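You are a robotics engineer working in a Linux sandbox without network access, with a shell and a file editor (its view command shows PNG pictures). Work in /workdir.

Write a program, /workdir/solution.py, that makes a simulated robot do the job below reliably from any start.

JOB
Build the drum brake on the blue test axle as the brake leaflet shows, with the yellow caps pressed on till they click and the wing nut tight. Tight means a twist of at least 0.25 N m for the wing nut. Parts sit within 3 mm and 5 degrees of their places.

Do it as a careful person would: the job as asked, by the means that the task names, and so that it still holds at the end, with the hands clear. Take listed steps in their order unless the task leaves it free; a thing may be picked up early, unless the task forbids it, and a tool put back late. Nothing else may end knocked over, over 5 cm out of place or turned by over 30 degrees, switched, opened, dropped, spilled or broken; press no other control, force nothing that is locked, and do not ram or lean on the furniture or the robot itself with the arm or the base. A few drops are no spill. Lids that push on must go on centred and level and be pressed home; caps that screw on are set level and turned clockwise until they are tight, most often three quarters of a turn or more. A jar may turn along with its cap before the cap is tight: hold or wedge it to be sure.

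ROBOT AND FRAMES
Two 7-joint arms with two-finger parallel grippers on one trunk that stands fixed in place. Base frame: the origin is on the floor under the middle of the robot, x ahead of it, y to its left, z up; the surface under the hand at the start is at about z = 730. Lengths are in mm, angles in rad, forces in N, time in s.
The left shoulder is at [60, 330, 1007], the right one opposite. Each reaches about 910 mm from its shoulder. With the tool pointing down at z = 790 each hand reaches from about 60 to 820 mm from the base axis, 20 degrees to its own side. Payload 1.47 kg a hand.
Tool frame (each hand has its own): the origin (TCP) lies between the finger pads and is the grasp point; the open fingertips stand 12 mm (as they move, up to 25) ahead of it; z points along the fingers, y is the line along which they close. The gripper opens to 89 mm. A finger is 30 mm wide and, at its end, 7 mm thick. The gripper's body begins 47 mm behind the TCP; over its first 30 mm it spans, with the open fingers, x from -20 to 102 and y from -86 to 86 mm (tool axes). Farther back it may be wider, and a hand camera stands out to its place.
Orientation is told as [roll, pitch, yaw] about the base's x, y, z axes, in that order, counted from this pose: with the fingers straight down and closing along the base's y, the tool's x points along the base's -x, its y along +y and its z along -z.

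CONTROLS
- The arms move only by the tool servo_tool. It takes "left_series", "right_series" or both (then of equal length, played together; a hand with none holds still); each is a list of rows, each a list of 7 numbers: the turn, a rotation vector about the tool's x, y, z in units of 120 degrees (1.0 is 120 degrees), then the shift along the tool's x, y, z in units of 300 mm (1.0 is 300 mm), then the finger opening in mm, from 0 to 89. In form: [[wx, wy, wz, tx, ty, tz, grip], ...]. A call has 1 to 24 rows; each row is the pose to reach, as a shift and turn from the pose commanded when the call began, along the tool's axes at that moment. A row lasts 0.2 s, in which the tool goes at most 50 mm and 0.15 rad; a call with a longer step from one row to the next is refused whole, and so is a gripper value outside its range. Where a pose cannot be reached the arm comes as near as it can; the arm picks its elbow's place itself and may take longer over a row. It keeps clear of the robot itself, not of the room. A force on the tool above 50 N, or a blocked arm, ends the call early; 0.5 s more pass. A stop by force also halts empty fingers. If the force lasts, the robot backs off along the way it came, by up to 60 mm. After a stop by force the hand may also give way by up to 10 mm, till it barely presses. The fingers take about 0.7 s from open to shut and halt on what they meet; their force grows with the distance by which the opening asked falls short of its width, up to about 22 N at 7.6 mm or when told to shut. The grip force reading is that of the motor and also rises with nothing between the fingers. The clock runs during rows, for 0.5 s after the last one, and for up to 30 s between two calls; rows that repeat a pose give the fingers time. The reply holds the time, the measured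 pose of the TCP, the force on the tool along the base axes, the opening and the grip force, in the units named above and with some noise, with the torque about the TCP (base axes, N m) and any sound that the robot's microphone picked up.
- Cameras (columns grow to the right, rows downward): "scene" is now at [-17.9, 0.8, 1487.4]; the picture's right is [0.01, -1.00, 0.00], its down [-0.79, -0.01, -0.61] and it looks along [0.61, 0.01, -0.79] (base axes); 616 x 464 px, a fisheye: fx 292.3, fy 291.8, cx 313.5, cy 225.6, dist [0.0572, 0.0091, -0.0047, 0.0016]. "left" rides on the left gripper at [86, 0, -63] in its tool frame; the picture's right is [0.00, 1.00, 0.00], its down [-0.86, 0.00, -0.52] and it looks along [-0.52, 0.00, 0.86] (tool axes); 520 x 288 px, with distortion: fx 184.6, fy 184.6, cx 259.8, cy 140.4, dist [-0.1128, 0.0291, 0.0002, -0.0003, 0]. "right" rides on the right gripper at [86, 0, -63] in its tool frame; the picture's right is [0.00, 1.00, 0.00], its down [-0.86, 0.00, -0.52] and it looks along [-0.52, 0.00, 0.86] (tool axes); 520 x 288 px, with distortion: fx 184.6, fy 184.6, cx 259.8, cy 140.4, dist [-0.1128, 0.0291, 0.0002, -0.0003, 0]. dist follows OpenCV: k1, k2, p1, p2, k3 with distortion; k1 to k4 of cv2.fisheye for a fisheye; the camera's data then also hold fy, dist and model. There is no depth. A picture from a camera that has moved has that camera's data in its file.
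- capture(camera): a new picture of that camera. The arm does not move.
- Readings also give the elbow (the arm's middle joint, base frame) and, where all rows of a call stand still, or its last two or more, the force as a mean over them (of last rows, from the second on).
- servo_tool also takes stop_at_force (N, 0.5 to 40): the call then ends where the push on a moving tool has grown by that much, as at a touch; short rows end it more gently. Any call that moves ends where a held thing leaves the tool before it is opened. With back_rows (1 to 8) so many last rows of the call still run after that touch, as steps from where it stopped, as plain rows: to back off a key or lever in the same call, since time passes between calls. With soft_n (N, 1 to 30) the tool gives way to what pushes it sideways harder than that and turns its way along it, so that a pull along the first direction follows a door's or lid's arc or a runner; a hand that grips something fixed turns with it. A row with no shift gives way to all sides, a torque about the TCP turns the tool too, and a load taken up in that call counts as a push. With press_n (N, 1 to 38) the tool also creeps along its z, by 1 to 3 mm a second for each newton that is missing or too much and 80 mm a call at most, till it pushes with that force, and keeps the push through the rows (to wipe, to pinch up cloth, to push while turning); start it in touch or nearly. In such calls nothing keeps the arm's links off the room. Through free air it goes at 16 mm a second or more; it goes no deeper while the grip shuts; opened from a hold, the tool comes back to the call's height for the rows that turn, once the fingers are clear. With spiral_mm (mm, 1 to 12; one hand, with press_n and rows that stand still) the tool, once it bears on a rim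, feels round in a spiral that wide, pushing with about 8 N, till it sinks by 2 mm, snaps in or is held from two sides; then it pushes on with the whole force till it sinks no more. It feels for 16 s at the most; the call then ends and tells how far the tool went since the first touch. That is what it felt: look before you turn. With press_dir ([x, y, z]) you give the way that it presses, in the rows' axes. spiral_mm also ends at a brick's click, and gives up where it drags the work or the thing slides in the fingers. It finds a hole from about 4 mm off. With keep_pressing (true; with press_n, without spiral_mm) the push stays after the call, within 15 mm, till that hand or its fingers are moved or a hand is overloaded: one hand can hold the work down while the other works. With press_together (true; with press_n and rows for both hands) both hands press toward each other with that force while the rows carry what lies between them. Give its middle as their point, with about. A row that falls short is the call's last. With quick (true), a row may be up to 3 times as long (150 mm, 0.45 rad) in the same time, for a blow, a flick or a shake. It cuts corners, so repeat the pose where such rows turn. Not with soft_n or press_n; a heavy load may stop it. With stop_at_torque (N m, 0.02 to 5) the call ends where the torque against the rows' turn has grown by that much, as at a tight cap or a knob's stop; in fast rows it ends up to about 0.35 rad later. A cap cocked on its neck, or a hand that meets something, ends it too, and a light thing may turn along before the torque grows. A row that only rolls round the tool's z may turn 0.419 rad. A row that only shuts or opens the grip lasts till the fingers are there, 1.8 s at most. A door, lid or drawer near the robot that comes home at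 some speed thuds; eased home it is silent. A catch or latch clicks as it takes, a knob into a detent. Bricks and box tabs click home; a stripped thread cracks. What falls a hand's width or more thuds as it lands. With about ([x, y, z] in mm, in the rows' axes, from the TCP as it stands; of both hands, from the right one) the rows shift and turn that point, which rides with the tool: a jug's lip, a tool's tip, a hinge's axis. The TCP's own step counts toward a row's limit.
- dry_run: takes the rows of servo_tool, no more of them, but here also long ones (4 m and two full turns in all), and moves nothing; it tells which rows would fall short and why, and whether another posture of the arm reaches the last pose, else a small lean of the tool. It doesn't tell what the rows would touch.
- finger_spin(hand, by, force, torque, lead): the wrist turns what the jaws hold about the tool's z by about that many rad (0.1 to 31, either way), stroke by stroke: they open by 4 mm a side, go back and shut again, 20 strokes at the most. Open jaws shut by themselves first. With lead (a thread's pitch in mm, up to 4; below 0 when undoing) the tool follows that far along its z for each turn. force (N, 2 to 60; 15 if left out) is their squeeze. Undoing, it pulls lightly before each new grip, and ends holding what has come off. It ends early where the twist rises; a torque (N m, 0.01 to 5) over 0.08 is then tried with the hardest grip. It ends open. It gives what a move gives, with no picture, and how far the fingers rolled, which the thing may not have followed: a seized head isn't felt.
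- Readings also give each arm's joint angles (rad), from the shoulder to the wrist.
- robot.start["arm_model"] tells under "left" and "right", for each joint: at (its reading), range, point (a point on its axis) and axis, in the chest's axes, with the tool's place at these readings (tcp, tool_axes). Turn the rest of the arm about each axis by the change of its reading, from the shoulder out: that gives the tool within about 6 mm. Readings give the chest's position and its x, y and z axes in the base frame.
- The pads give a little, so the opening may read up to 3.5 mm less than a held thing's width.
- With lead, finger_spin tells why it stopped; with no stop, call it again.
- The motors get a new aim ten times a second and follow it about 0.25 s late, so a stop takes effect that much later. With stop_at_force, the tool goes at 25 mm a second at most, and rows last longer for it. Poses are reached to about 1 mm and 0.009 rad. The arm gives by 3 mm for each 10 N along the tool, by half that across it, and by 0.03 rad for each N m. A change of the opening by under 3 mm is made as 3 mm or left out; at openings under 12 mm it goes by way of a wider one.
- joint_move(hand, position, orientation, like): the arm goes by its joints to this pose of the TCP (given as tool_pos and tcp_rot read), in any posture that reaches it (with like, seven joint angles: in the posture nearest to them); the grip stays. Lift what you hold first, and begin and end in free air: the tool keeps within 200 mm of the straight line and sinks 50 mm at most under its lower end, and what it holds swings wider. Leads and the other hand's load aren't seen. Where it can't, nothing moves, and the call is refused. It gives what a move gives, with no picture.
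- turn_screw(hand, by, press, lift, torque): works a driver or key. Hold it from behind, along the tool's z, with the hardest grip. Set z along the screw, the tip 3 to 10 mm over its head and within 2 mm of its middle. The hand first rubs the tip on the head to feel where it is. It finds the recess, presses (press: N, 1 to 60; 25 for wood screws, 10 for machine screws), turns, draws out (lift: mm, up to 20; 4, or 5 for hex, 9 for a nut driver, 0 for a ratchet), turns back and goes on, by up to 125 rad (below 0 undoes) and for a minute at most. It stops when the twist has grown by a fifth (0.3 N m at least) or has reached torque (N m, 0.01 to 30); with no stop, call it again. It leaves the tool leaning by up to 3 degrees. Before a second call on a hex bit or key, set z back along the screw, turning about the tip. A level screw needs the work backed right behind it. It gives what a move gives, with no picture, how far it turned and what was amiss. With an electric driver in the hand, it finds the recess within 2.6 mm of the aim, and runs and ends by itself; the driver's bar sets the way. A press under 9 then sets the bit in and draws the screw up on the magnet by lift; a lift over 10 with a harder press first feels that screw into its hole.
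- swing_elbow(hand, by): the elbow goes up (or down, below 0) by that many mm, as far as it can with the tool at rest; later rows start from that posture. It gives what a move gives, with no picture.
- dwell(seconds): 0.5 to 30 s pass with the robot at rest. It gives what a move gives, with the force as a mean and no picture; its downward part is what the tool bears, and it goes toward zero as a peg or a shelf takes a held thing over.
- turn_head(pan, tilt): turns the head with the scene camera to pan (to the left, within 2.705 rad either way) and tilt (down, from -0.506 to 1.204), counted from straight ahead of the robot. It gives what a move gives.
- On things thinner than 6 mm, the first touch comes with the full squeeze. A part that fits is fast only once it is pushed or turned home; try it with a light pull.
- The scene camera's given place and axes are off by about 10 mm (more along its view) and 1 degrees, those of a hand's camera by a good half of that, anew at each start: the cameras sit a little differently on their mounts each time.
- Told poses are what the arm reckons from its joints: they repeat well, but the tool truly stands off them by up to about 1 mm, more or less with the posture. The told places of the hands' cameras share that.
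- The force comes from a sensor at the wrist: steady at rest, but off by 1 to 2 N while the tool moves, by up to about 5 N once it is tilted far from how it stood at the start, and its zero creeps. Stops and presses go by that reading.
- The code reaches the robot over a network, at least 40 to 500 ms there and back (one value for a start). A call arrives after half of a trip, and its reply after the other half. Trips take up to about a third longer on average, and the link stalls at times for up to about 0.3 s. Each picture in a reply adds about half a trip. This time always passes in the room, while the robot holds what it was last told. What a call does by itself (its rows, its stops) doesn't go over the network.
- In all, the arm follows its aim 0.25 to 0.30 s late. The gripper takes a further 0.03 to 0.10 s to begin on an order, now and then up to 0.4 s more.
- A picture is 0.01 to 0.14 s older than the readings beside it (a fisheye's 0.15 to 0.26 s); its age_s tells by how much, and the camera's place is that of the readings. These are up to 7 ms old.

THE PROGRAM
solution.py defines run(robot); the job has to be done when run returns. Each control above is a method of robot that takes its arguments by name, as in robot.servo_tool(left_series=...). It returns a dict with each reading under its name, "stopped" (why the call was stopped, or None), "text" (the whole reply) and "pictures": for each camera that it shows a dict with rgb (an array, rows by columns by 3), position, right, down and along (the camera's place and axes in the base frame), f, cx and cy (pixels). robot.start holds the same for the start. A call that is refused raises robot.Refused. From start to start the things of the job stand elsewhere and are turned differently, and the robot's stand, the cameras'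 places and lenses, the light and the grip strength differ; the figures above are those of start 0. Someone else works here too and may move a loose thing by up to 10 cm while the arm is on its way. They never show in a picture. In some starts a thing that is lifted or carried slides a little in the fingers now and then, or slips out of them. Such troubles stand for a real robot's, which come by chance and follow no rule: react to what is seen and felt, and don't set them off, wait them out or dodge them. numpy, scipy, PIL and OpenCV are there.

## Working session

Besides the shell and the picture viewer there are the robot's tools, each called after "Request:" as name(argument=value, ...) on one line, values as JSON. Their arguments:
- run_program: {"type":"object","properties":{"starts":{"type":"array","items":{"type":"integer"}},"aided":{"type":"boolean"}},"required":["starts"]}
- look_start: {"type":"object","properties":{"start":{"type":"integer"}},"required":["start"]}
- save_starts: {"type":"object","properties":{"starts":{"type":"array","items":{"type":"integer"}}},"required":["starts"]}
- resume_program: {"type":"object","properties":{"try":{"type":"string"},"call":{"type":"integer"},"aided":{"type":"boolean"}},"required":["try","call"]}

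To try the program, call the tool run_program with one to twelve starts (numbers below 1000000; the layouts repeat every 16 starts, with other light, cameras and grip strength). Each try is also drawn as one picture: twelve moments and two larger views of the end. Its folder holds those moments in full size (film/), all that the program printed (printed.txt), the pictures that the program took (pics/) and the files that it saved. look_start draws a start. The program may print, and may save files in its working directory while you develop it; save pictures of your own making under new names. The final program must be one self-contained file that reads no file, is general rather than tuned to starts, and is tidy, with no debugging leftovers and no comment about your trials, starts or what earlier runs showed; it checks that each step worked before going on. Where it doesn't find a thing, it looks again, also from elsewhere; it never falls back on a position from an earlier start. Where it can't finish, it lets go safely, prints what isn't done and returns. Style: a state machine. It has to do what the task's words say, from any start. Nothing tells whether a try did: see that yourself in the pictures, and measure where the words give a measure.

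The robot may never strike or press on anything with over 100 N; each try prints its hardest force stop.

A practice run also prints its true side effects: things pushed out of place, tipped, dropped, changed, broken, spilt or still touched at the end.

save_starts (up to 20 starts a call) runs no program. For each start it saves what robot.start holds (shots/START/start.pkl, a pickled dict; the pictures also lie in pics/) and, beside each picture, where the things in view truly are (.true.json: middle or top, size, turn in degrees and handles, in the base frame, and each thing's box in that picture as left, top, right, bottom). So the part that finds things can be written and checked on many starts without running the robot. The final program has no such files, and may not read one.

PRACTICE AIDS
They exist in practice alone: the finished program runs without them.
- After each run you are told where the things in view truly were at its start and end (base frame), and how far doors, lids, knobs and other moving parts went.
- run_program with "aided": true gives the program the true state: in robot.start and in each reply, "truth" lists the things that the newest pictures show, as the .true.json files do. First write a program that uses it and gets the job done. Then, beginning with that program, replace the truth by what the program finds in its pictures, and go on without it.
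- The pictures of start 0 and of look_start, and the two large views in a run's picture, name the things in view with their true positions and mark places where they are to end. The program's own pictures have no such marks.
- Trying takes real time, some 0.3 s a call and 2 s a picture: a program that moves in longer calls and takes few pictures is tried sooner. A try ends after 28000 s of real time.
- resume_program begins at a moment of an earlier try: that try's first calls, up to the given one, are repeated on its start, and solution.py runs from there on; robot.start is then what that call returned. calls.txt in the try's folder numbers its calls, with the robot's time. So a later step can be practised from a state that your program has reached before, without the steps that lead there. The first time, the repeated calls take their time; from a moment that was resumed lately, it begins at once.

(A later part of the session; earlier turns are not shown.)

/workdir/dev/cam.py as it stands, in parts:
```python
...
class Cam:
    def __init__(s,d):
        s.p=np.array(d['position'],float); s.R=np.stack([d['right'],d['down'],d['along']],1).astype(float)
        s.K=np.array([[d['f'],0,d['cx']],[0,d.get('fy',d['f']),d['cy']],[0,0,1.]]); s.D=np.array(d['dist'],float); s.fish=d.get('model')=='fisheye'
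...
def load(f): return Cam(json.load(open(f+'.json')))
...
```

View /workdir/pics/m.png

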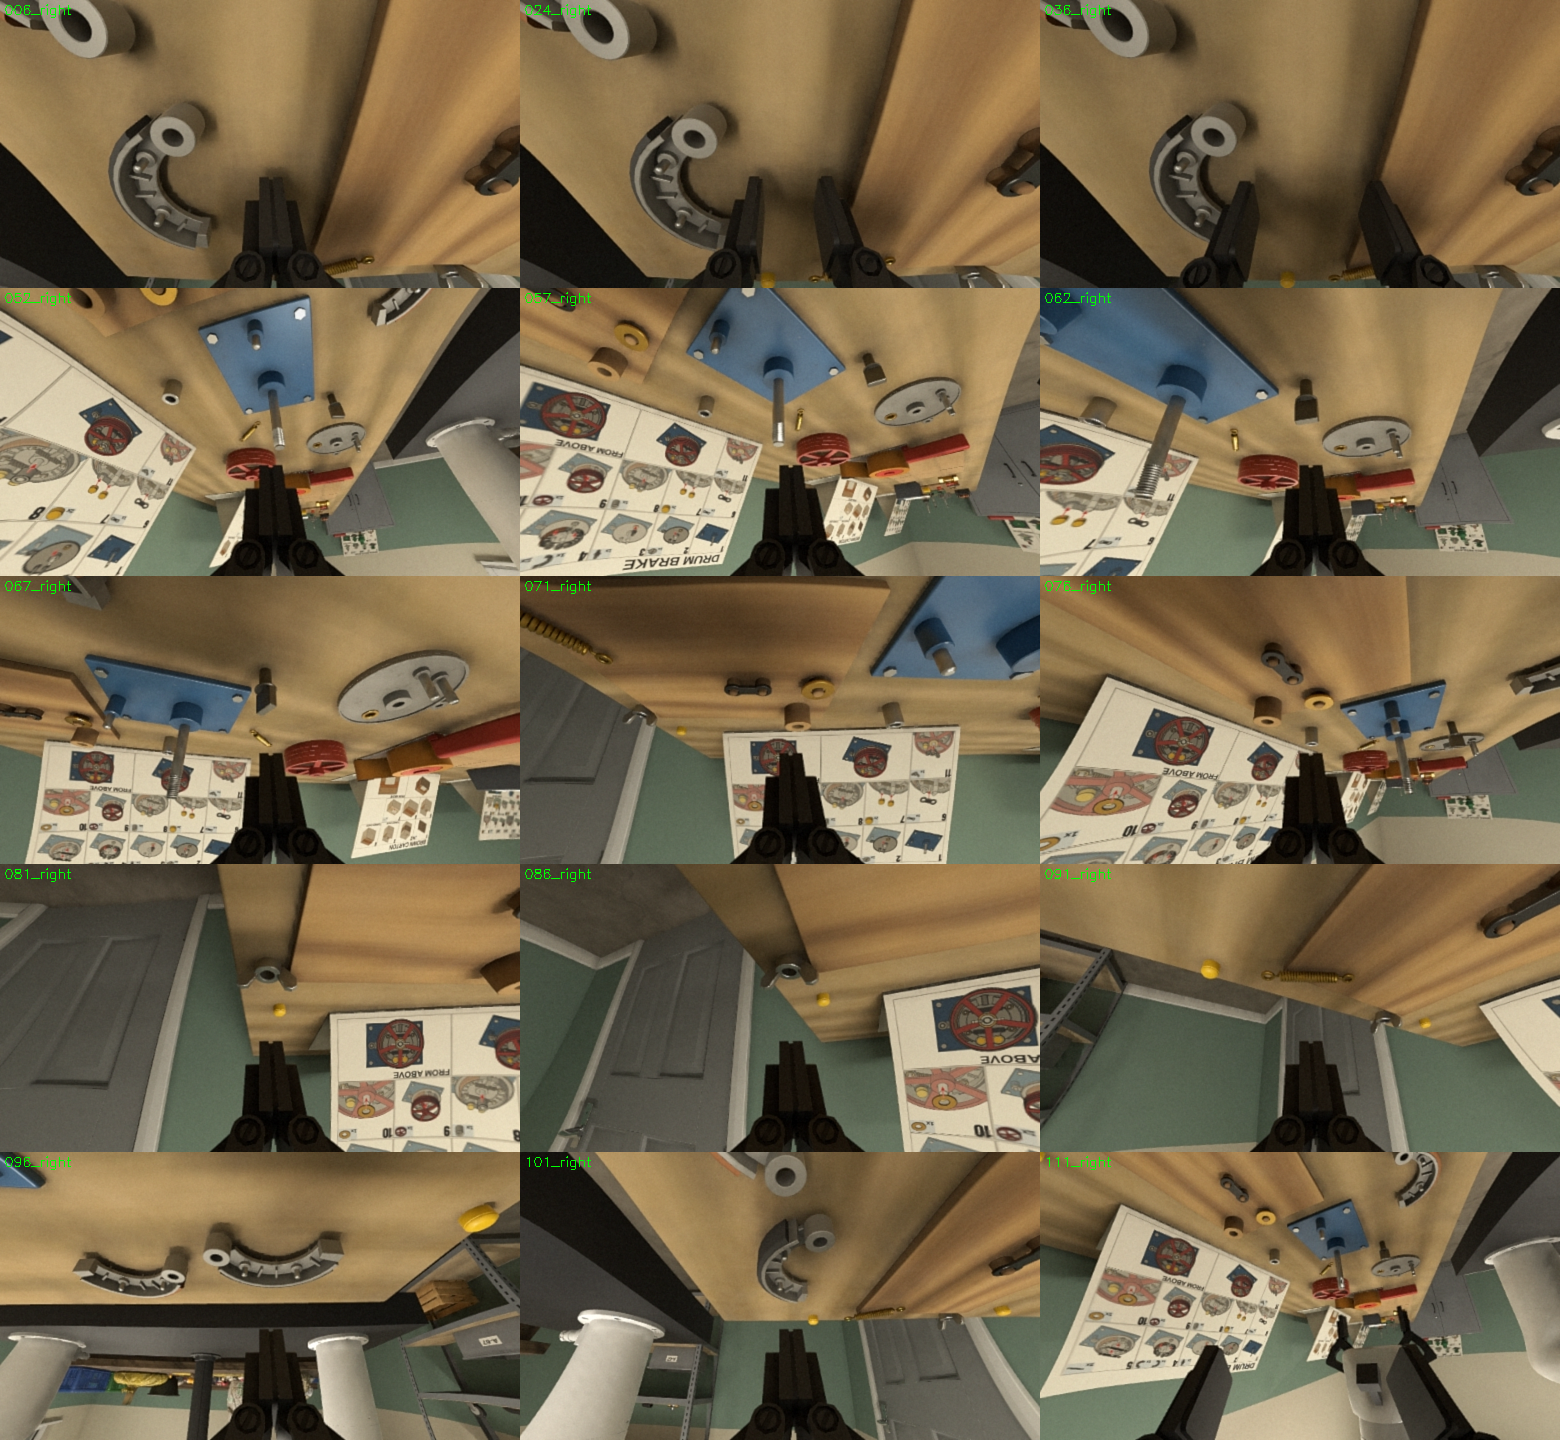

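View /workdir/pics/m2.png

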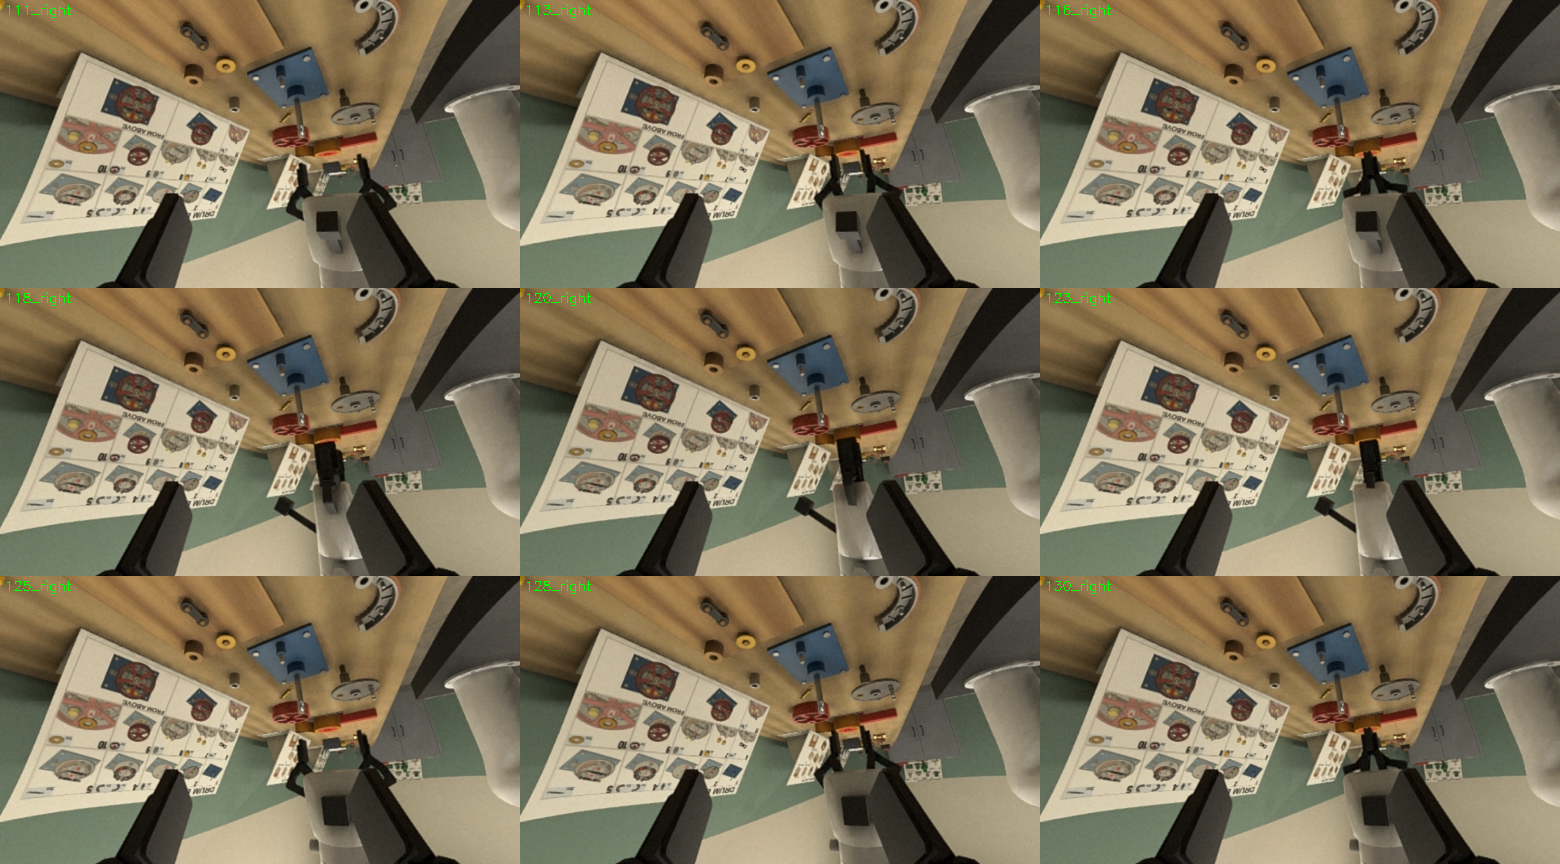

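```bash
cd /workdir/dev && cat > p10_geom.py <<'E'
import math
from functools import cached_property

import cv2
import numpy as np
from scipy import ndimage
from scipy.spatial.transform import Rotation

# ---------------------------------------------------------------------------
# Geometry.  A pose is a 4 x 4 matrix; lengths are in mm, angles in rad.
# ---------------------------------------------------------------------------

PI = math.pi
DOWN = np.diag([-1.0, 1.0, -1.0])
UP = np.array([0.0, 0.0, 1.0])


def rad(degrees):
    return math.radians(degrees)


def wrap(angle, period=2 * PI):
    return (angle + period / 2) % period - period / 2


def unit(v):
    return v / np.maximum(np.linalg.norm(v, axis=-1, keepdims=True), 1e-9)


def turn(vector):
    return cv2.Rodrigues(np.array(vector, float))[0]


def rx(a):
    return turn([a, 0, 0])


def ry(a):
    return turn([0, a, 0])


def rz(a):
    return turn([0, 0, a])


def turn_vector(R):
    return Rotation.from_matrix(R).as_rotvec()


def pose(p=(0, 0, 0), R=None):
    T = np.eye(4)
    T[:3, 3] = p
    if R is not None:
        T[:3, :3] = R
    return T


def inv(T):
    return pose(-T[:3, :3].T @ T[:3, 3], T[:3, :3].T)


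def apply(T, points):
    return np.asarray(points, float) @ T[:3, :3].T + T[:3, 3]


def shifted(T, by):
    return pose(T[:3, 3] + by, T[:3, :3])


def heading(v):
    return math.atan2(v[1], v[0])


def tilt(T):
    return math.acos(np.clip(T[2, 2], -1, 1))


# ---------------------------------------------------------------------------
# Solids.  A shape knows its outline from any eye point and what hides it.
# ---------------------------------------------------------------------------

def along_segment(a, b, step):
    n = max(1, round(float(np.linalg.norm(b - a)) / step + 0.013))
    return a + (np.arange(n)[:, None] + 0.5) / n * (b - a)


def in_polygon(polygon, u, v):
    inside = np.zeros(u.shape, bool)
    for (u0, v0), (u1, v1) in zip(polygon, np.roll(polygon, -1, 0)):
        if v0 != v1:
            inside ^= ((v0 > v) != (v1 > v)) & (u < u0 + (v - v0) * (u1 - u0) / (v1 - v0))
    return inside


def sharp_corners(polygon):
    ahead = unit(np.roll(polygon, -1, 0) - polygon)
    return (ahead * np.roll(ahead, 1, 0)).sum(1) < math.cos(rad(35))


class Turned:
    """A counter-clockwise (radius, height) profile swept round z, in full or along an arc."""

    def __init__(self, tone, profile, at=(0, 0, 0), R=None, arc=None):
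        self.tone, self.profile, self.T, self.arc = tone, np.array(profile, float), pose(at, R), arc

    def corners(self):
        r, z = self.profile[:, 0].max(), self.profile[:, 1]
        a = np.linspace(*(self.arc or (0, 2 * PI)), 25)
        return np.array([[k * math.cos(t), k * math.sin(t), h] for t in a
                         for k in (r, self.profile[:, 0].min()) for h in (z.min(), z.max())])

    def covers(self, angle):
        return True if self.arc is None else (angle - self.arc[0]) % (2 * PI) < self.arc[1] - self.arc[0]

    def contains(self, p):
        return (in_polygon(self.profile, np.hypot(p[..., 0], p[..., 1]) + 1e-6, p[..., 2])
                & self.covers(np.arctan2(p[..., 1], p[..., 0])))

    def sides(self):
        return [(a, b) for a, b in zip(self.profile, np.roll(self.profile, -1, 0)) if a[0] + b[0] > 0]

    def ring(self, r, step):
        a0, a1 = self.arc or (0, 2 * PI)
        a = along_segment(np.array([a0]), np.array([a1]), min(step / max(r, 0.1), 0.6))[:, 0]
        return np.cos(a), np.sin(a)

    def creases(self, step):
        for (r, z), sharp in zip(self.profile, sharp_corners(self.profile)):
            if r > 0 and sharp:
                c, s = self.ring(r, step)
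                yield np.c_[r * c, r * s, z + 0 * c], np.c_[-s, c, 0 * c]
        for angle in self.arc or ():
            plane = np.array([[math.cos(angle), math.sin(angle), 0], [0, 0, 1]])
            for a, b in self.sides():
                p = along_segment(a, b, step) @ plane
                yield p, np.tile(unit(b - a) @ plane, (len(p), 1))

    def skin(self, step):
        for a, b in self.sides():
            d = unit(b - a)
            for r, z in along_segment(a, b, step):
                c, s = self.ring(r, step)
                yield np.c_[r * c, r * s, z + 0 * c], np.c_[d[1] * c, d[1] * s, -d[0] + 0 * c]

    def limbs(self, eye, step):
        """The lines along which the curved faces turn away from the eye."""
        rows = [np.c_[p, np.tile(unit(b - a), (len(p), 1))] for a, b in self.sides() if b[1] > a[1]
                for p in [along_segment(a, b, step)]]
        r, z, dr, dz = np.tile(np.vstack(rows), (2, 1)).T
        cosine = (r + dr * (eye[2] - z) / dz) / max(math.hypot(eye[0], eye[1]), 1e-6)
        angle = heading(eye) + np.repeat([1, -1], len(r) // 2) * np.arccos(np.clip(cosine, -1, 1))
        c, s = np.cos(angle), np.sin(angle)
        return np.c_[r * c, r * s, z], np.c_[dr * c, dr * s, dz], (np.abs(cosine) < 1) & self.covers(angle)


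class Slab:
    """A counter-clockwise outline drawn out along z."""

    def __init__(self, tone, outline, z0, z1, at=(0, 0, 0), R=None):
        self.tone, self.outline, self.z, self.T = tone, np.array(outline, float), (z0, z1), pose(at, R)

    def corners(self):
        return np.array([[x, y, z] for x, y in self.outline for z in self.z])

    def contains(self, p):
        return in_polygon(self.outline, p[..., 0], p[..., 1]) & (p[..., 2] > self.z[0]) & (p[..., 2] < self.z[1])

    def creases(self, step):
        for a, b, sharp in zip(self.outline, np.roll(self.outline, -1, 0), sharp_corners(self.outline)):
            lines = [(np.r_[a, z], np.r_[b, z]) for z in self.z]
            for u, v in lines + [(np.r_[a, self.z[0]], np.r_[a, self.z[1]])] * int(sharp):
                p = along_segment(u, v, step)
                yield p, np.tile(unit(v - u), (len(p), 1))

    def skin(self, step):
        low, high = self.outline.min(0), self.outline.max(0)
        x, y = np.meshgrid(*[along_segment(low[[k]], high[[k]], step)[:, 0] for k in (0, 1)])
        face = np.c_[x.ravel(), y.ravel()][in_polygon(self.outline, x.ravel(), y.ravel())]
        for z, sign in zip(self.z, (-1, 1)):
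            yield np.c_[face, np.full(len(face), z)], np.tile(sign * UP, (len(face), 1))
        for a, b in zip(self.outline, np.roll(self.outline, -1, 0)):
            d, p = unit(b - a), along_segment(a, b, step)
            for z in along_segment(np.array(self.z[:1]), np.array(self.z[1:]), step)[:, 0]:
                yield np.c_[p, np.full(len(p), z)], np.tile([d[1], -d[0], 0], (len(p), 1))

    def limbs(self, eye, step):
        return np.zeros((0, 3)), np.zeros((0, 3)), np.zeros(0, bool)


def rod(tone, r, z0, z1, bore=0.0, **where):
    return Turned(tone, [(bore, z0), (r, z0), (r, z1), (bore, z1)], **where)


def pin(tone, r, z0, z1, **where):
    """A rod with a ball end."""
    dome = [(r * math.cos(a), z1 - r + r * math.sin(a)) for a in np.radians([0, 30, 60])]
    return Turned(tone, [(0, z0), (r, z0), *dome, (0, z1)], **where)


def block(tone, x0, x1, y0, y1, z0, z1, **where):
    return Slab(tone, [(x0, y0), (x1, y0), (x1, y1), (x0, y1)], z0, z1, **where)


class Shape:
    CELL = 0.5

    def __init__(self, *solids, step=2.0):
        self.solids, self.step = solids, step
        corners = np.vstack([apply(s.T, s.corners()) for s in solids])
        self.low, self.high = corners.min(0), corners.max(0)
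        self.middle = (self.low + self.high) / 2
        self.radius = float(np.linalg.norm(corners - self.middle, axis=1).max())

    @cached_property
    def grid(self):
        """Which cells lie well inside the shape."""
        origin = self.low - 2 * self.CELL
        grid = np.zeros(np.ceil((self.high - origin) / self.CELL).astype(int) + 3, bool)
        for solid in self.solids:
            corners = (apply(solid.T, solid.corners()) - origin) / self.CELL
            box = tuple(slice(max(0, int(a) - 1), min(n, int(b) + 2))
                        for a, b, n in zip(corners.min(0), corners.max(0), grid.shape))
            cells = np.moveaxis(np.mgrid[box], 0, -1)
            grid[box] |= solid.contains(apply(inv(solid.T), origin + (cells + 0.5) * self.CELL))
        return ndimage.binary_erosion(grid)

    def filled(self, points):
        cells = np.floor((points - self.low) / self.CELL + 2).astype(int)
        cells = np.clip(cells, 0, np.array(self.grid.shape) - 1)
        return self.grid[cells[..., 0], cells[..., 1], cells[..., 2]]

    def hides(self, points, eye):
        """Which points the shape hides from the eye, all in the shape's own frame."""
        rays = unit(eye - points)
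        nearest = ((self.middle - points) * rays).sum(1)
        miss = np.linalg.norm(points + nearest[:, None] * rays - self.middle, axis=1)
        hidden = np.zeros(len(points), bool)
        near = np.flatnonzero((miss < self.radius) & (nearest > -self.radius))
        if len(near):
            steps = np.r_[np.arange(0, 12, 0.6), np.arange(12, 2 * self.radius, 1.2)]
            reach = np.maximum(nearest[near] - self.radius, 0)[:, None] + steps
            hidden[near] = self.filled(points[near, None] + reach[..., None] * rays[near, None]).any(1)
        return hidden

    def gathered(self, pieces):
        points, vectors, tones = [], [], []
        for solid in self.solids:
            for p, v in pieces(solid):
                points.append(apply(solid.T, p))
                vectors.append(v @ solid.T[:3, :3].T)
                tones += [solid.tone] * len(p)
        return np.vstack(points), np.vstack(vectors), np.array(tones)

    @cached_property
    def creases(self):
        return self.gathered(lambda solid: solid.creases(self.step))[:2]

    @cached_property
    def skin(self):
        """Points spread over the surface, with their normals and tones."""
        return self.gathered(lambda solid: solid.skin(1.3 * self.step))

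    def lines(self, eye):
        points, tangents = ([a] for a in self.creases)
        real = [np.ones(len(points[0]), bool)]
        for solid in self.solids:
            p, t, ok = solid.limbs(apply(inv(solid.T), eye), self.step)
            points.append(apply(solid.T, p))
            tangents.append(t @ solid.T[:3, :3].T)
            real.append(ok)
        return np.vstack(points), np.vstack(tangents), np.concatenate(real)

    def outline(self, eye):
        """Points and directions of all edges that the eye sees."""
        points, tangents, real = self.lines(eye)
        real[real] = ~self.hides(points[real], eye)
        return points[real], tangents[real]
E
cat > devfit.py <<'E'
# development: parametric multi-view fit (shape parameters, poses, camera mounts)
import json, glob
from p10_geom import *
NOM=pose([86,0,-63],np.stack([[0,1,0],[-0.8556,0,-0.5177],[-0.5177,0,0.8556]],1))
NOM[:3,:3]=Rotation.from_matrix(NOM[:3,:3]).as_matrix()
def dpose(v): return pose(v[:3],turn(np.array(v[3:6])))
class V:
    def __init__(s,f):
        d=json.load(open(f[:-4]+'.json')); s.name=f.split('/')[-1][:-4]; s.hand='left' if 'left' in s.name else 'right'
        s.T=pose(d['position'],Rotation.from_matrix(np.stack([d['right'],d['down'],d['along']],1)).as_matrix())
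        s.d=d; s.im=cv2.imread(f)[...,::-1].astype(np.float32); s.sm=cv2.GaussianBlur(s.im,(0,0),0.6)
    def cam(s,P): return s.T@dpose([P.get(s.hand+k,0)*w for k,w in zip(['x','y','z','a','b','c'],[1,1,1,.01,.01,.01])])
    def proj(s,X,P):
        Q=apply(inv(s.cam(P)),X); z=np.maximum(Q[:,2],1); x=Q[:,0]/z; y=Q[:,1]/z
        k1,k2,p1,p2,k3=s.d['dist']; k1+=P.get(s.hand+'k',0)*.01; r2=x*x+y*y; g=1+k1*r2+k2*r2*r2
        f=s.d['f']+P.get(s.hand+'f',0)
        uv=np.c_[f*(x*g+2*p1*x*y+p2*(r2+2*x*x))+s.d['cx']+P.get(s.hand+'u',0),f*(y*g+p1*(r2+2*y*y)+2*p2*x*y)+s.d['cy']+P.get(s.hand+'v',0)]
        uv[Q[:,2]<5]=-1e4
        return uv
    def ray(s,uv,P):
        K=np.array([[s.d['f'],0,s.d['cx']],[0,s.d['f'],s.d['cy']],[0,0,1]])
        n=cv2.undistortPointsIter(np.array(uv,float).reshape(-1,1,2),K,np.array(s.d['dist'],float),None,None,(3,50,1e-9))[:,0]
        return unit(np.c_[n,np.ones(len(n))]@s.cam(P)[:3,:3].T)
    def sample(s,uv): 
        sh=uv.shape[:-1]; u=uv.reshape(-1,2)
        return np.stack([ndimage.map_coordinates(s.sm[...,c],[u[:,1],u[:,0]],order=1,mode='nearest') for c in range(3)],-1).reshape(*sh,3)
    def free(s,uv):
        ok=(uv[:,0]>3)&(uv[:,0]<516)&(uv[:,1]>3)&(uv[:,1]<284)
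        if not hasattr(s,'dark'):
            d=(s.sm.max(2)<75).astype(np.uint8); d[:170]=0; d=cv2.morphologyEx(d,cv2.MORPH_OPEN,np.ones((7,7)))
            n,l=cv2.connectedComponents(d); keep=set(l[-3,90:440])-{0}
            s.dark=cv2.dilate(np.isin(l,list(keep)).astype(np.uint8),np.ones((9,9)))>0
        i=np.clip(uv,0,[519,287]).astype(int)
        return ok&~s.dark[i[:,1],i[:,0]]
def views(run,*names):
    return [V(glob.glob(f'/workdir/runs/{run}*/pics/{n:03d}_*.png')[0]) for n in names]
def edges(v,uv,n,L):
    o=np.arange(-L-1,L+1.01,0.25); t=np.c_[-n[:,1],n[:,0]]
    prof=sum(v.sample(uv[:,None]+o[None,:,None]*n[:,None]+k*t[:,None]) for k in(-1,0,1))/3
    g=np.linalg.norm(prof[:,4:]-prof[:,:-4],axis=2); o=o[2:-2]
    peak=(g[:,1:-1]>=g[:,:-2])&(g[:,1:-1]>g[:,2:]); 
    sc=np.where(peak,g[:,1:-1]/(g[:,1:-1]+8)*np.exp(-o[1:-1]**2/(2*(L/2)**2)),0)
    k=sc.argmax(1)+1; i=np.arange(len(k)); a,b,c=g[i,k-1],g[i,k],g[i,k+1]
    d=o[k]+0.25*np.clip(0.5*(a-c)/np.minimum(a-2*b+c,-1e-6),-1,1)
    w=np.where(sc.max(1)>0,b*b/(b*b+36),0)
    return d,w
def fit(items,P,free,Ls=(8,6,4,3,2,2,1.5,1.5),verbose=True):
    # items: (build(P)->(shape,T), views)
    for L in Ls:
        rows=[];res=[];ws=[]
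        for build,vs in items:
            sh,T=build(P); per={}
            for k in free:
                Q=dict(P); Q[k]=P.get(k,0)+1e-3; per[k]=(Q,)+build(Q)
            for v in vs:
                eye=apply(inv(T),v.cam(P)[:3,3]); p,t,ok=sh.lines(eye); ok[ok]=~sh.hides(p[ok],eye)
                uv=v.proj(apply(T,p),P); ok&=v.free(uv)
                if ok.sum()<5: continue
                tt=v.proj(apply(T,p+0.1*t),P)-uv; ln=np.linalg.norm(tt,axis=1); ok&=ln>0.03; tt=unit(tt); n=np.c_[-tt[:,1],tt[:,0]][ok]; uv=uv[ok]
                d,w=edges(v,uv,n,L); w=w/(1+(d/(0.4*L))**2)*np.minimum(1,ln[ok]*10*sh.step/2)
                J=np.zeros((len(d),len(free)))
                for j,k in enumerate(free):
                    Q,s2,T2=per[k]
                    p2=p if s2 is sh else s2.lines(eye)[0]
                    if len(p2)==len(p): J[:,j]=((v.proj(apply(T2,p2[ok]),Q)-uv)*n).sum(1)/1e-3
                rows.append(J);res.append(d);ws.append(w)
        J=np.vstack(rows);d=np.concatenate(res);w=np.concatenate(ws)
        H=J.T@(J*w[:,None])+np.eye(len(free))*0.02
        x=np.linalg.solve(H,J.T@(w*d))
        for k,dx in zip(free,x): P[k]=P.get(k,0)+dx
    rms=np.sqrt((w*d*d).sum()/w.sum()); sd=np.sqrt(np.diag(np.linalg.inv(H)))*rms*2
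    if verbose: print('rms %.3f n %d w %.2f'%(rms,len(d),w.mean()),' '.join('%s=%.2f(%.2f)'%(k,P[k],e) for k,e in zip(free,sd)))
    return P
def overlay(build,v,P,sc=4,size=None,dots=True):
    sh,T=build(P); eye=apply(inv(T),v.cam(P)[:3,3]); p,t=sh.outline(eye); uv=v.proj(apply(T,p),P)
    lo=np.clip(uv.min(0)-8,0,[500,270]).astype(int); hi=np.clip(uv.max(0)+8,lo+10,[520,288]).astype(int)
    if size: sc=min(size[0]/(hi[0]-lo[0]),size[1]/(hi[1]-lo[1]))
    im=(255*(v.im[lo[1]:hi[1],lo[0]:hi[0],::-1]/255)**0.8).astype(np.uint8); im=cv2.resize(im,None,fx=sc,fy=sc,interpolation=cv2.INTER_CUBIC)
    if dots:
        for u in (uv-lo+0.5)*sc-0.5: cv2.circle(im,(int(u[0]*16),int(u[1]*16)),14,(0,255,0),-1,cv2.LINE_AA,4)
    cv2.putText(im,v.name,(4,14),0,0.45,(255,255,255),1)
    return im
def sheet(ims,cols,out='/workdir/pics/m.png'):
    H=max(i.shape[0] for i in ims); W=max(i.shape[1] for i in ims)
    g=np.zeros(((len(ims)+cols-1)//cols*H,cols*W,3),np.uint8)
    for k,i in enumerate(ims): g[k//cols*H:k//cols*H+i.shape[0],k%cols*W:k%cols*W+i.shape[1]]=i
    cv2.imwrite(out,g)
def tri(obs,P):
    A=np.zeros((3,3)); b=np.zeros(3)
    for v,uv in obs:
        d=v.ray(uv,P)[0]; M=np.eye(3)-np.outer(d,d); A+=M; b+=M@v.cam(P)[:3,3]
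    return np.linalg.solve(A,b)
E
cat > c1.py <<'E'
from devfit import *
from scipy.optimize import least_squares
W={int(v.name[:3]):v for v in views('005',6,11,16,21,26,120,146,205,129,134,151,155,160,193,197,189,273,277,281,285,293,297,223,227,240,231,235,248,252,256,261,265)}
# hand-picked points
pts={'s1':{6:(215,100),120:(410,19),146:(340,12),205:(245,31),16:(731-520-478+478-0,0)},}
pts={'sNR':{6:(215,100),120:(410,19),146:(340,12),205:(245,31),21:(323,118),16:(215,123),273:(108,183),277:(85,151)},
'sFR':{6:(215,181),120:(413,123),146:(343,121),205:(245,113),11:(207,113),16:(311,123),151:(387,78),160:(169,136),21:(335,5)},
'sNL':{6:(330,100),146:(484,17),21:(185,118),26:(313,143),273:(248,186),277:(245,150),281:(199,89),285:(279,18)},
'sFL':{6:(330,181),146:(482,123),205:(360,114),11:(345,114),26:(221,143),273:(249,283),281:(87,127),293:(165,109),297:(104,77),248:(65,84)},
'top':{6:(311,142),11:(351,101),16:(272,19),21:(202,113),205:(367,21)},
'wash':{120:(351,145),146:(268,145),151:(271,116),155:(272,115),160:(271,116),134:(147,113)},
'cap':{189:(268,146),193:(271,123),197:(273,122)},
'hub':{223:(253,142),227:(248,78),231:(265,54),235:(290,73),240:(271,96),273:(438,117)},
'drum':{248:(267,140),252:(270,86),256:(271,86),261:(270,86),265:(271,84)}}
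ck=[h+k for h in('left','right') for k in 'xyzabc']
def f(x):
    P=dict(zip(ck,x)); r=[]
    for n,o in pts.items():
        X=tri([(W[k],uv) for k,uv in o.items()],P)
        r+=[W[k].proj(X[None],P)[0]-uv for k,uv in o.items()]
    return np.r_[np.concatenate(r),x*0.02]
s=least_squares(f,np.zeros(12),loss='soft_l1'); P=dict(zip(ck,s.x)); print(P, np.abs(s.fun).round(1))
for n,o in pts.items(): print(n,tri([(W[k],uv) for k,uv in o.items()],P).round(1))
json.dump(P,open('P0.json','w'))
E
python3 c1.py
```

```text
{'leftx': np.float64(-3.617478919217277), 'lefty': np.float64(0.24262714257584436), 'leftz': np.float64(10.794774109813918), 'lefta': np.float64(-0.2083283538911412), 'leftb': np.float64(-1.3406210977648658), 'leftc': np.float64(0.42450962562506794), 'rightx': np.float64(-6.11428777767598), 'righty': np.float64(-3.2782475753558526), 'rightz': np.float64(12.786016911130657), 'righta': np.float64(-0.35325288466231797), 'rightb': np.float64(0.4495840576476931), 'rightc': np.float64(0.28176129509441084)} [1.1 0.4 0.3 0.1 0.1 1.  0.4 0.  0.3 0.1 0.8 1.  0.5 0.4 1.5 0.2 2.1 0.3
 0.4 0.2 0.3 0.2 0.  0.3 0.4 0.1 0.6 0.7 0.4 1.1 0.8 0.2 5.1 1.4 0.3 0.2
 0.3 0.3 0.2 0.6 0.1 0.5 0.2 0.6 0.6 0.4 0.5 0.2 0.1 0.4 0.1 0.1 0.2 0.2
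 0.3 0.6 0.6 0.1 0.1 0.4 0.7 1.1 0.1 0.7 0.6 0.7 0.  0.4 0.7 0.9 0.2 0.3
 0.5 0.2 0.3 0.7 0.3 0.4 0.1 0.1 0.2 0.3 0.2 0.1 0.1 0.4 0.3 0.5 0.3 1.2
 0.  0.7 0.3 0.4 0.1 0.4 0.2 0.3 0.1 0.4 0.2 0.9 0.1 0.2 0.5 0.2 0.1 0.
 0.2 0.2 0.5 0.1 0.  1.1 0.1 0.8 0.3 1.  0.2 1.2 0.1 0.  0.2 0.  0.  0.
 0.1 0.1 0.3 0.  0.  0. ]
sNR [414.3 -29.4 741.8]
sFR [505.3 -29.2 739.8]
sNL [413.9  99.6 741.6]
sFL [506.2  99.9 740.9]
top [459.8  50.1 838.6]
wash [523.9 -91.2 750.2]
cap [ 376.3 -319.   736.1]
hub [355.6 270.5 744.4]
drum [564.2 300.2 778.8]
```

```bash
cd /workdir/dev && cat > c2.py <<'E'
from devfit import *
import functools
P=json.load(open('P0.json'))
def cached(keys):
    def deco(f):
        g=functools.lru_cache(64)(lambda *a:f(**dict(zip(keys,a))))
        return lambda P:g(*[P[k] for k in keys])
    return deco
def hexa(x,y,r,a): return [(x+r*math.cos(a+k*PI/3),y+r*math.sin(a+k*PI/3)) for k in range(6)]
B=dict(x0=-60,x1=90,hw=56,bh=8,br=16,bz=28,ar=6,az=108,px=78,pr=7.5,pz=28,qr=4,qz=46,sx0=-50,sx1=80,sy=46,sr=6,sz=11,sa=0.)
@cached(list(B))
def base(x0,x1,hw,bh,br,bz,ar,az,px,pr,pz,qr,qz,sx0,sx1,sy,sr,sz,sa):
    return Shape(block('b',x0,x1,-hw,hw,0,bh),rod('b',br,bh,bz),rod('s',ar,bz,az),rod('b',pr,bh,pz,at=(px,0,0)),pin('s',qr,pz,qz,at=(px,0,0)),
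      *[Slab('s',hexa(x,y,sr,sa),bh,sz) for x in(sx0,sx1) for y in(-sy,sy)])
P.update(B); P.update(bx=460,by=50,bt=0,byaw=-90)
bb=lambda P:(base(P),pose([P['bx'],P['by'],730+P['bt']],rz(rad(P['byaw']))))
vs=views('005',6,11,16,21,26,120,146,205,134,160,214,273,277,281,293)+views('006',52,57,62,67,71)
if __name__=='__main__':
    ck=[h+k for h in('left','right') for k in 'xyzabc']
    fit([(bb,vs)],P,['bx','by','byaw','br','bz','px','pr','pz','qz','az'],Ls=(6,4,3))
    fit([(bb,vs)],P,['bx','by','byaw']+[k for k in B if k!='bh']+ck,Ls=(3,2,2,1.5))
    json.dump(P,open('P1.json','w'))
    sheet([overlay(bb,vs[i],P,size=(520,400)) for i in(0,1,6,7,9,10,16,17,18)],3)
E
time python3 c2.py
```

```text
rms 0.732 n 10583 w 0.58 bx=459.92(0.02) by=49.96(0.03) byaw=-90.10(0.02) br=17.59(0.04) bz=28.98(0.09) px=77.84(0.06) pr=7.86(0.05) pz=28.87(0.11) qz=45.37(0.37) az=107.68(0.14)
rms 0.424 n 10627 w 0.52 bx=459.85(0.02) by=50.04(0.03) byaw=-90.06(0.02) x0=-61.21(0.05) x1=91.00(0.04) hw=56.88(0.02) br=17.62(0.03) bz=29.47(0.07) ar=5.77(0.02) az=107.99(0.10) px=77.94(0.05) pr=7.84(0.03) pz=29.32(0.08) qr=3.90(0.05) qz=46.07(0.28) sx0=-50.00(0.07) sx1=79.98(0.05) sy=45.96(0.04) sr=5.82(0.03) sz=11.72(0.05) sa=0.01(0.01) leftx=-3.21(0.14) lefty=1.88(0.18) leftz=9.69(0.14) lefta=0.79(0.10) leftb=-1.14(0.09) leftc=1.03(0.06) rightx=-5.94(0.04) righty=-3.48(0.05) rightz=12.35(0.03) righta=-0.76(0.03) rightb=0.43(0.02) rightc=0.09(0.01)
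real	0m11.484s
user	0m11.066s
sys	0m0.829s
```

View /workdir/pics/m.png

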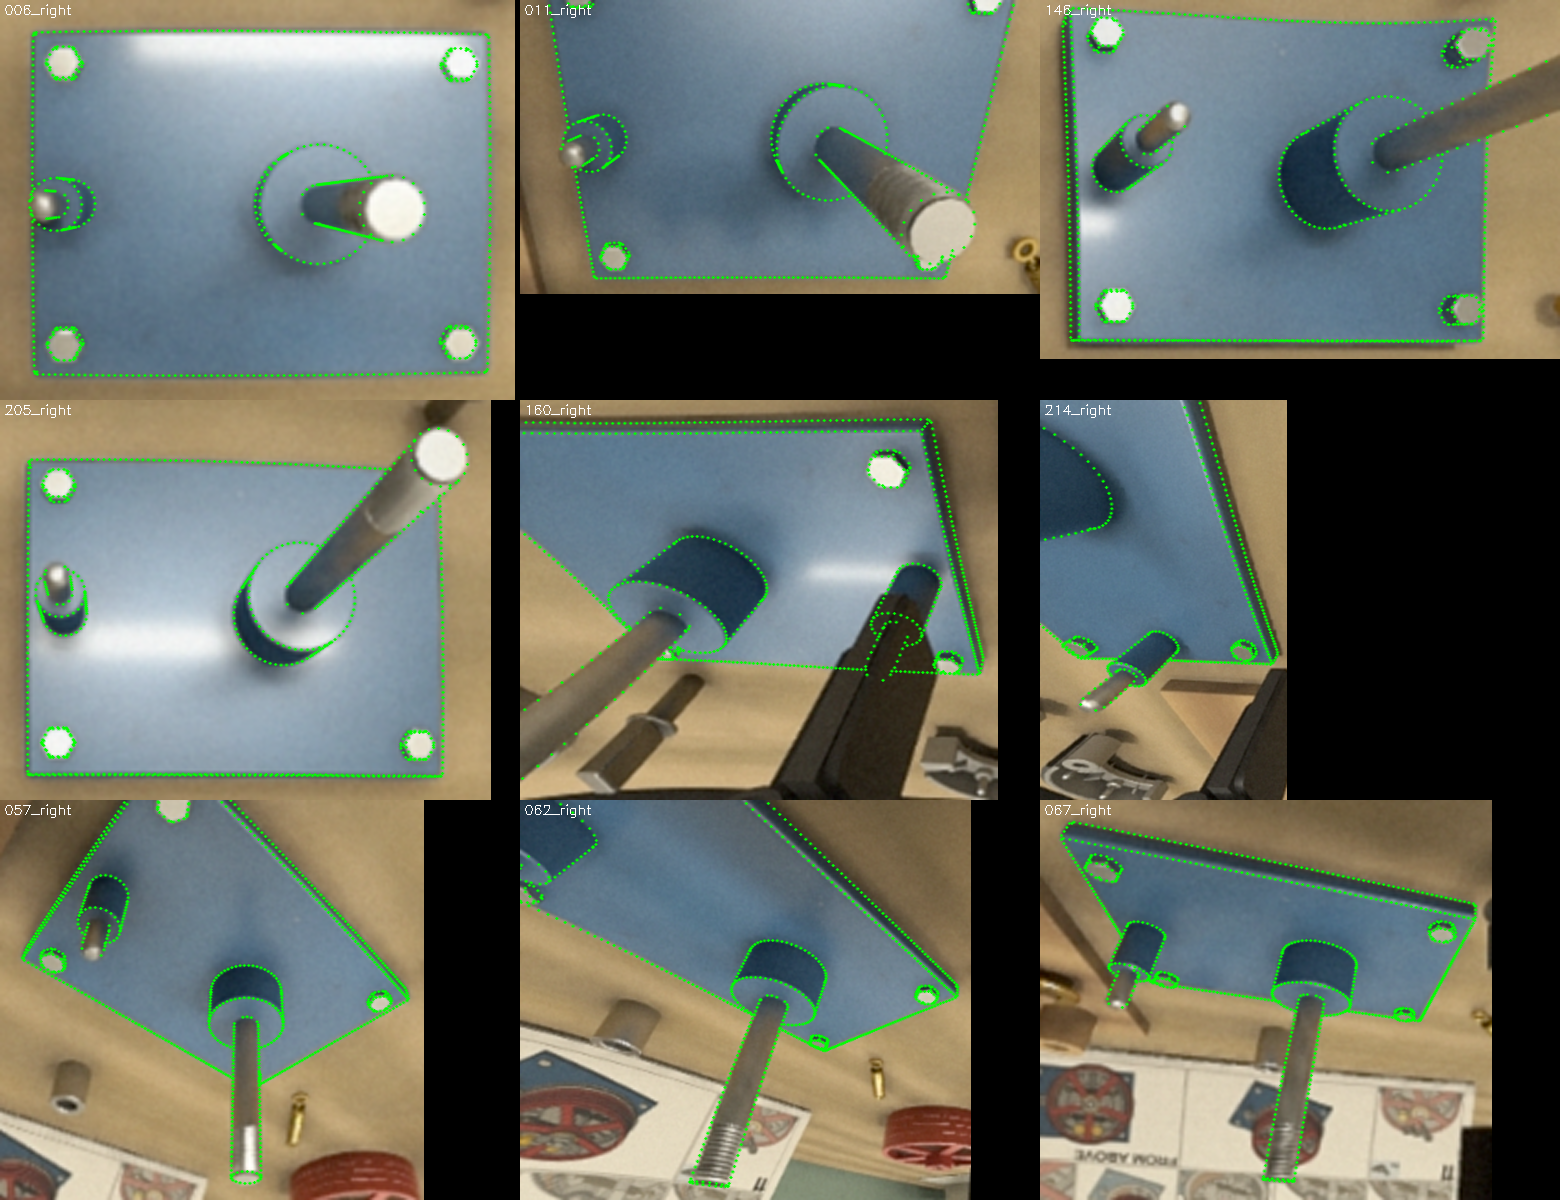

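```bash
cd /workdir/dev && cat > c3.py <<'E'
from c2 import *
P.update(json.load(open('P1.json')))
A=dict(pR=65.5,pt=5,hr=14.5,hz=14,hb=6.5,cy=-41,cr=10,cb=6.5,cz=7,ax=13,ay=45,kr=7,kz=9,nz=38,nr=4,lx=78,lr=10,lb=4.5,lz=5,lw=8)
@cached(list(A))
def plate(pR,pt,hr,hz,hb,cy,cr,cb,cz,ax,ay,kr,kz,nz,nr,lx,lr,lb,lz,lw):
    return Shape(rod('s',pR,0,pt,hb),rod('s',hr,pt,hz,hb),rod('y',cr,pt,cz,cb,at=(0,cy,0)),rod('s',lr,0,lz,lb,at=(lx,0,0)),block('s',64,70,-lw,lw,0,pt),
      *[s for x in(-ax,ax) for s in(rod('s',kr,pt,kz,at=(x,ay,0)),pin('s',nr,kz,nz,at=(x,ay,0)))],step=1.5)
P.update(A); P.update(Px=355.5,Py=270.5,Pyaw=97)
pb=lambda P:(plate(P),pose([P['Px'],P['Py'],730],rz(rad(P['Pyaw']))))
pv=views('005',223,227,231,235,240,273,285,281,261,6,21)+views('006',57,62,67)
D=dict(dR=62.5,dr=57,dz=46,Hr=14,Hb=6.5,Hz=52,sw=6,s0=42,H0=30)
@cached(list(D))
def drum(dR,dr,dz,Hr,Hb,Hz,sw,s0,H0):
    return Shape(rod('r',dR,0,dz,dr),rod('r',Hr,H0,Hz,Hb),*[block('r',Hr-1,dr+1,-sw,sw,s0,dz,R=rz(PI/2+k*2*PI/5)) for k in range(5)])
P.update(D); P.update(Dx=564,Dy=301,Dyaw=-96)
db=lambda P:(drum(P),pose([P['Dx'],P['Dy'],730],rz(rad(P['Dyaw']))))
dv=views('005',248,252,256,261,265,293,297,301,6,11)+views('006',62,67)
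if __name__=='__main__':
    ck=['left'+k for k in 'xyzabc']
    fit([(pb,pv),(db,dv),(bb,vs)],P,['Px','Py','Pyaw','cy','ay','ax','hz','Dx','Dy','Dyaw','dz','Hz']+ck,Ls=(5,4,3,3))
    fit([(pb,pv),(db,dv),(bb,vs)],P,['Px','Py','Pyaw','Dx','Dy','Dyaw']+list(A)+list(D)+ck,Ls=(3,2,2,1.5))
    json.dump(P,open('P2.json','w'))
    sheet([overlay(pb,pv[i],P,size=(520,400)) for i in(0,2,3,6,12,13)]+[overlay(db,dv[i],P,size=(520,400)) for i in(0,2,5,6,7,10)],3)
E
time python3 c3.py
```

```text
rms 0.708 n 28567 w 0.50 Px=355.30(0.03) Py=270.67(0.03) Pyaw=96.68(0.04) cy=-41.77(0.07) ay=42.82(0.07) ax=12.82(0.06) hz=15.50(0.10) Dx=564.03(0.03) Dy=300.32(0.03) Dyaw=-95.61(0.04) dz=45.37(0.05) Hz=53.78(0.20) leftx=-3.58(0.04) lefty=1.54(0.05) leftz=10.07(0.03) lefta=0.74(0.04) leftb=-1.16(0.02) leftc=0.77(0.02)
rms 0.461 n 27833 w 0.41 Px=355.37(0.02) Py=270.47(0.02) Pyaw=96.69(0.03) Dx=564.09(0.02) Dy=300.10(0.02) Dyaw=-95.54(0.03) pR=64.75(0.03) pt=6.01(0.04) hr=13.83(0.03) hz=15.82(0.08) hb=6.27(0.04) cy=-42.17(0.05) cr=10.69(0.04) cb=6.82(0.05) cz=6.74(0.08) ax=12.85(0.04) ay=42.06(0.05) kr=6.98(0.05) kz=10.43(0.10) nz=38.73(0.32) nr=3.86(0.04) lx=78.52(0.12) lr=9.32(0.06) lb=4.41(0.08) lz=5.21(0.14) lw=7.66(0.10) dR=62.10(0.05) dr=57.68(0.04) dz=44.79(0.05) Hr=14.41(0.04) Hb=6.32(0.05) Hz=53.50(0.15) sw=5.51(0.02) s0=41.33(0.14) H0=30.41(0.21) leftx=-3.67(0.03) lefty=1.59(0.05) leftz=10.08(0.03) lefta=0.72(0.03) leftb=-1.14(0.02) leftc=0.66(0.02)
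real	0m33.034s
user	0m26.940s
sys	0m6.496s
```

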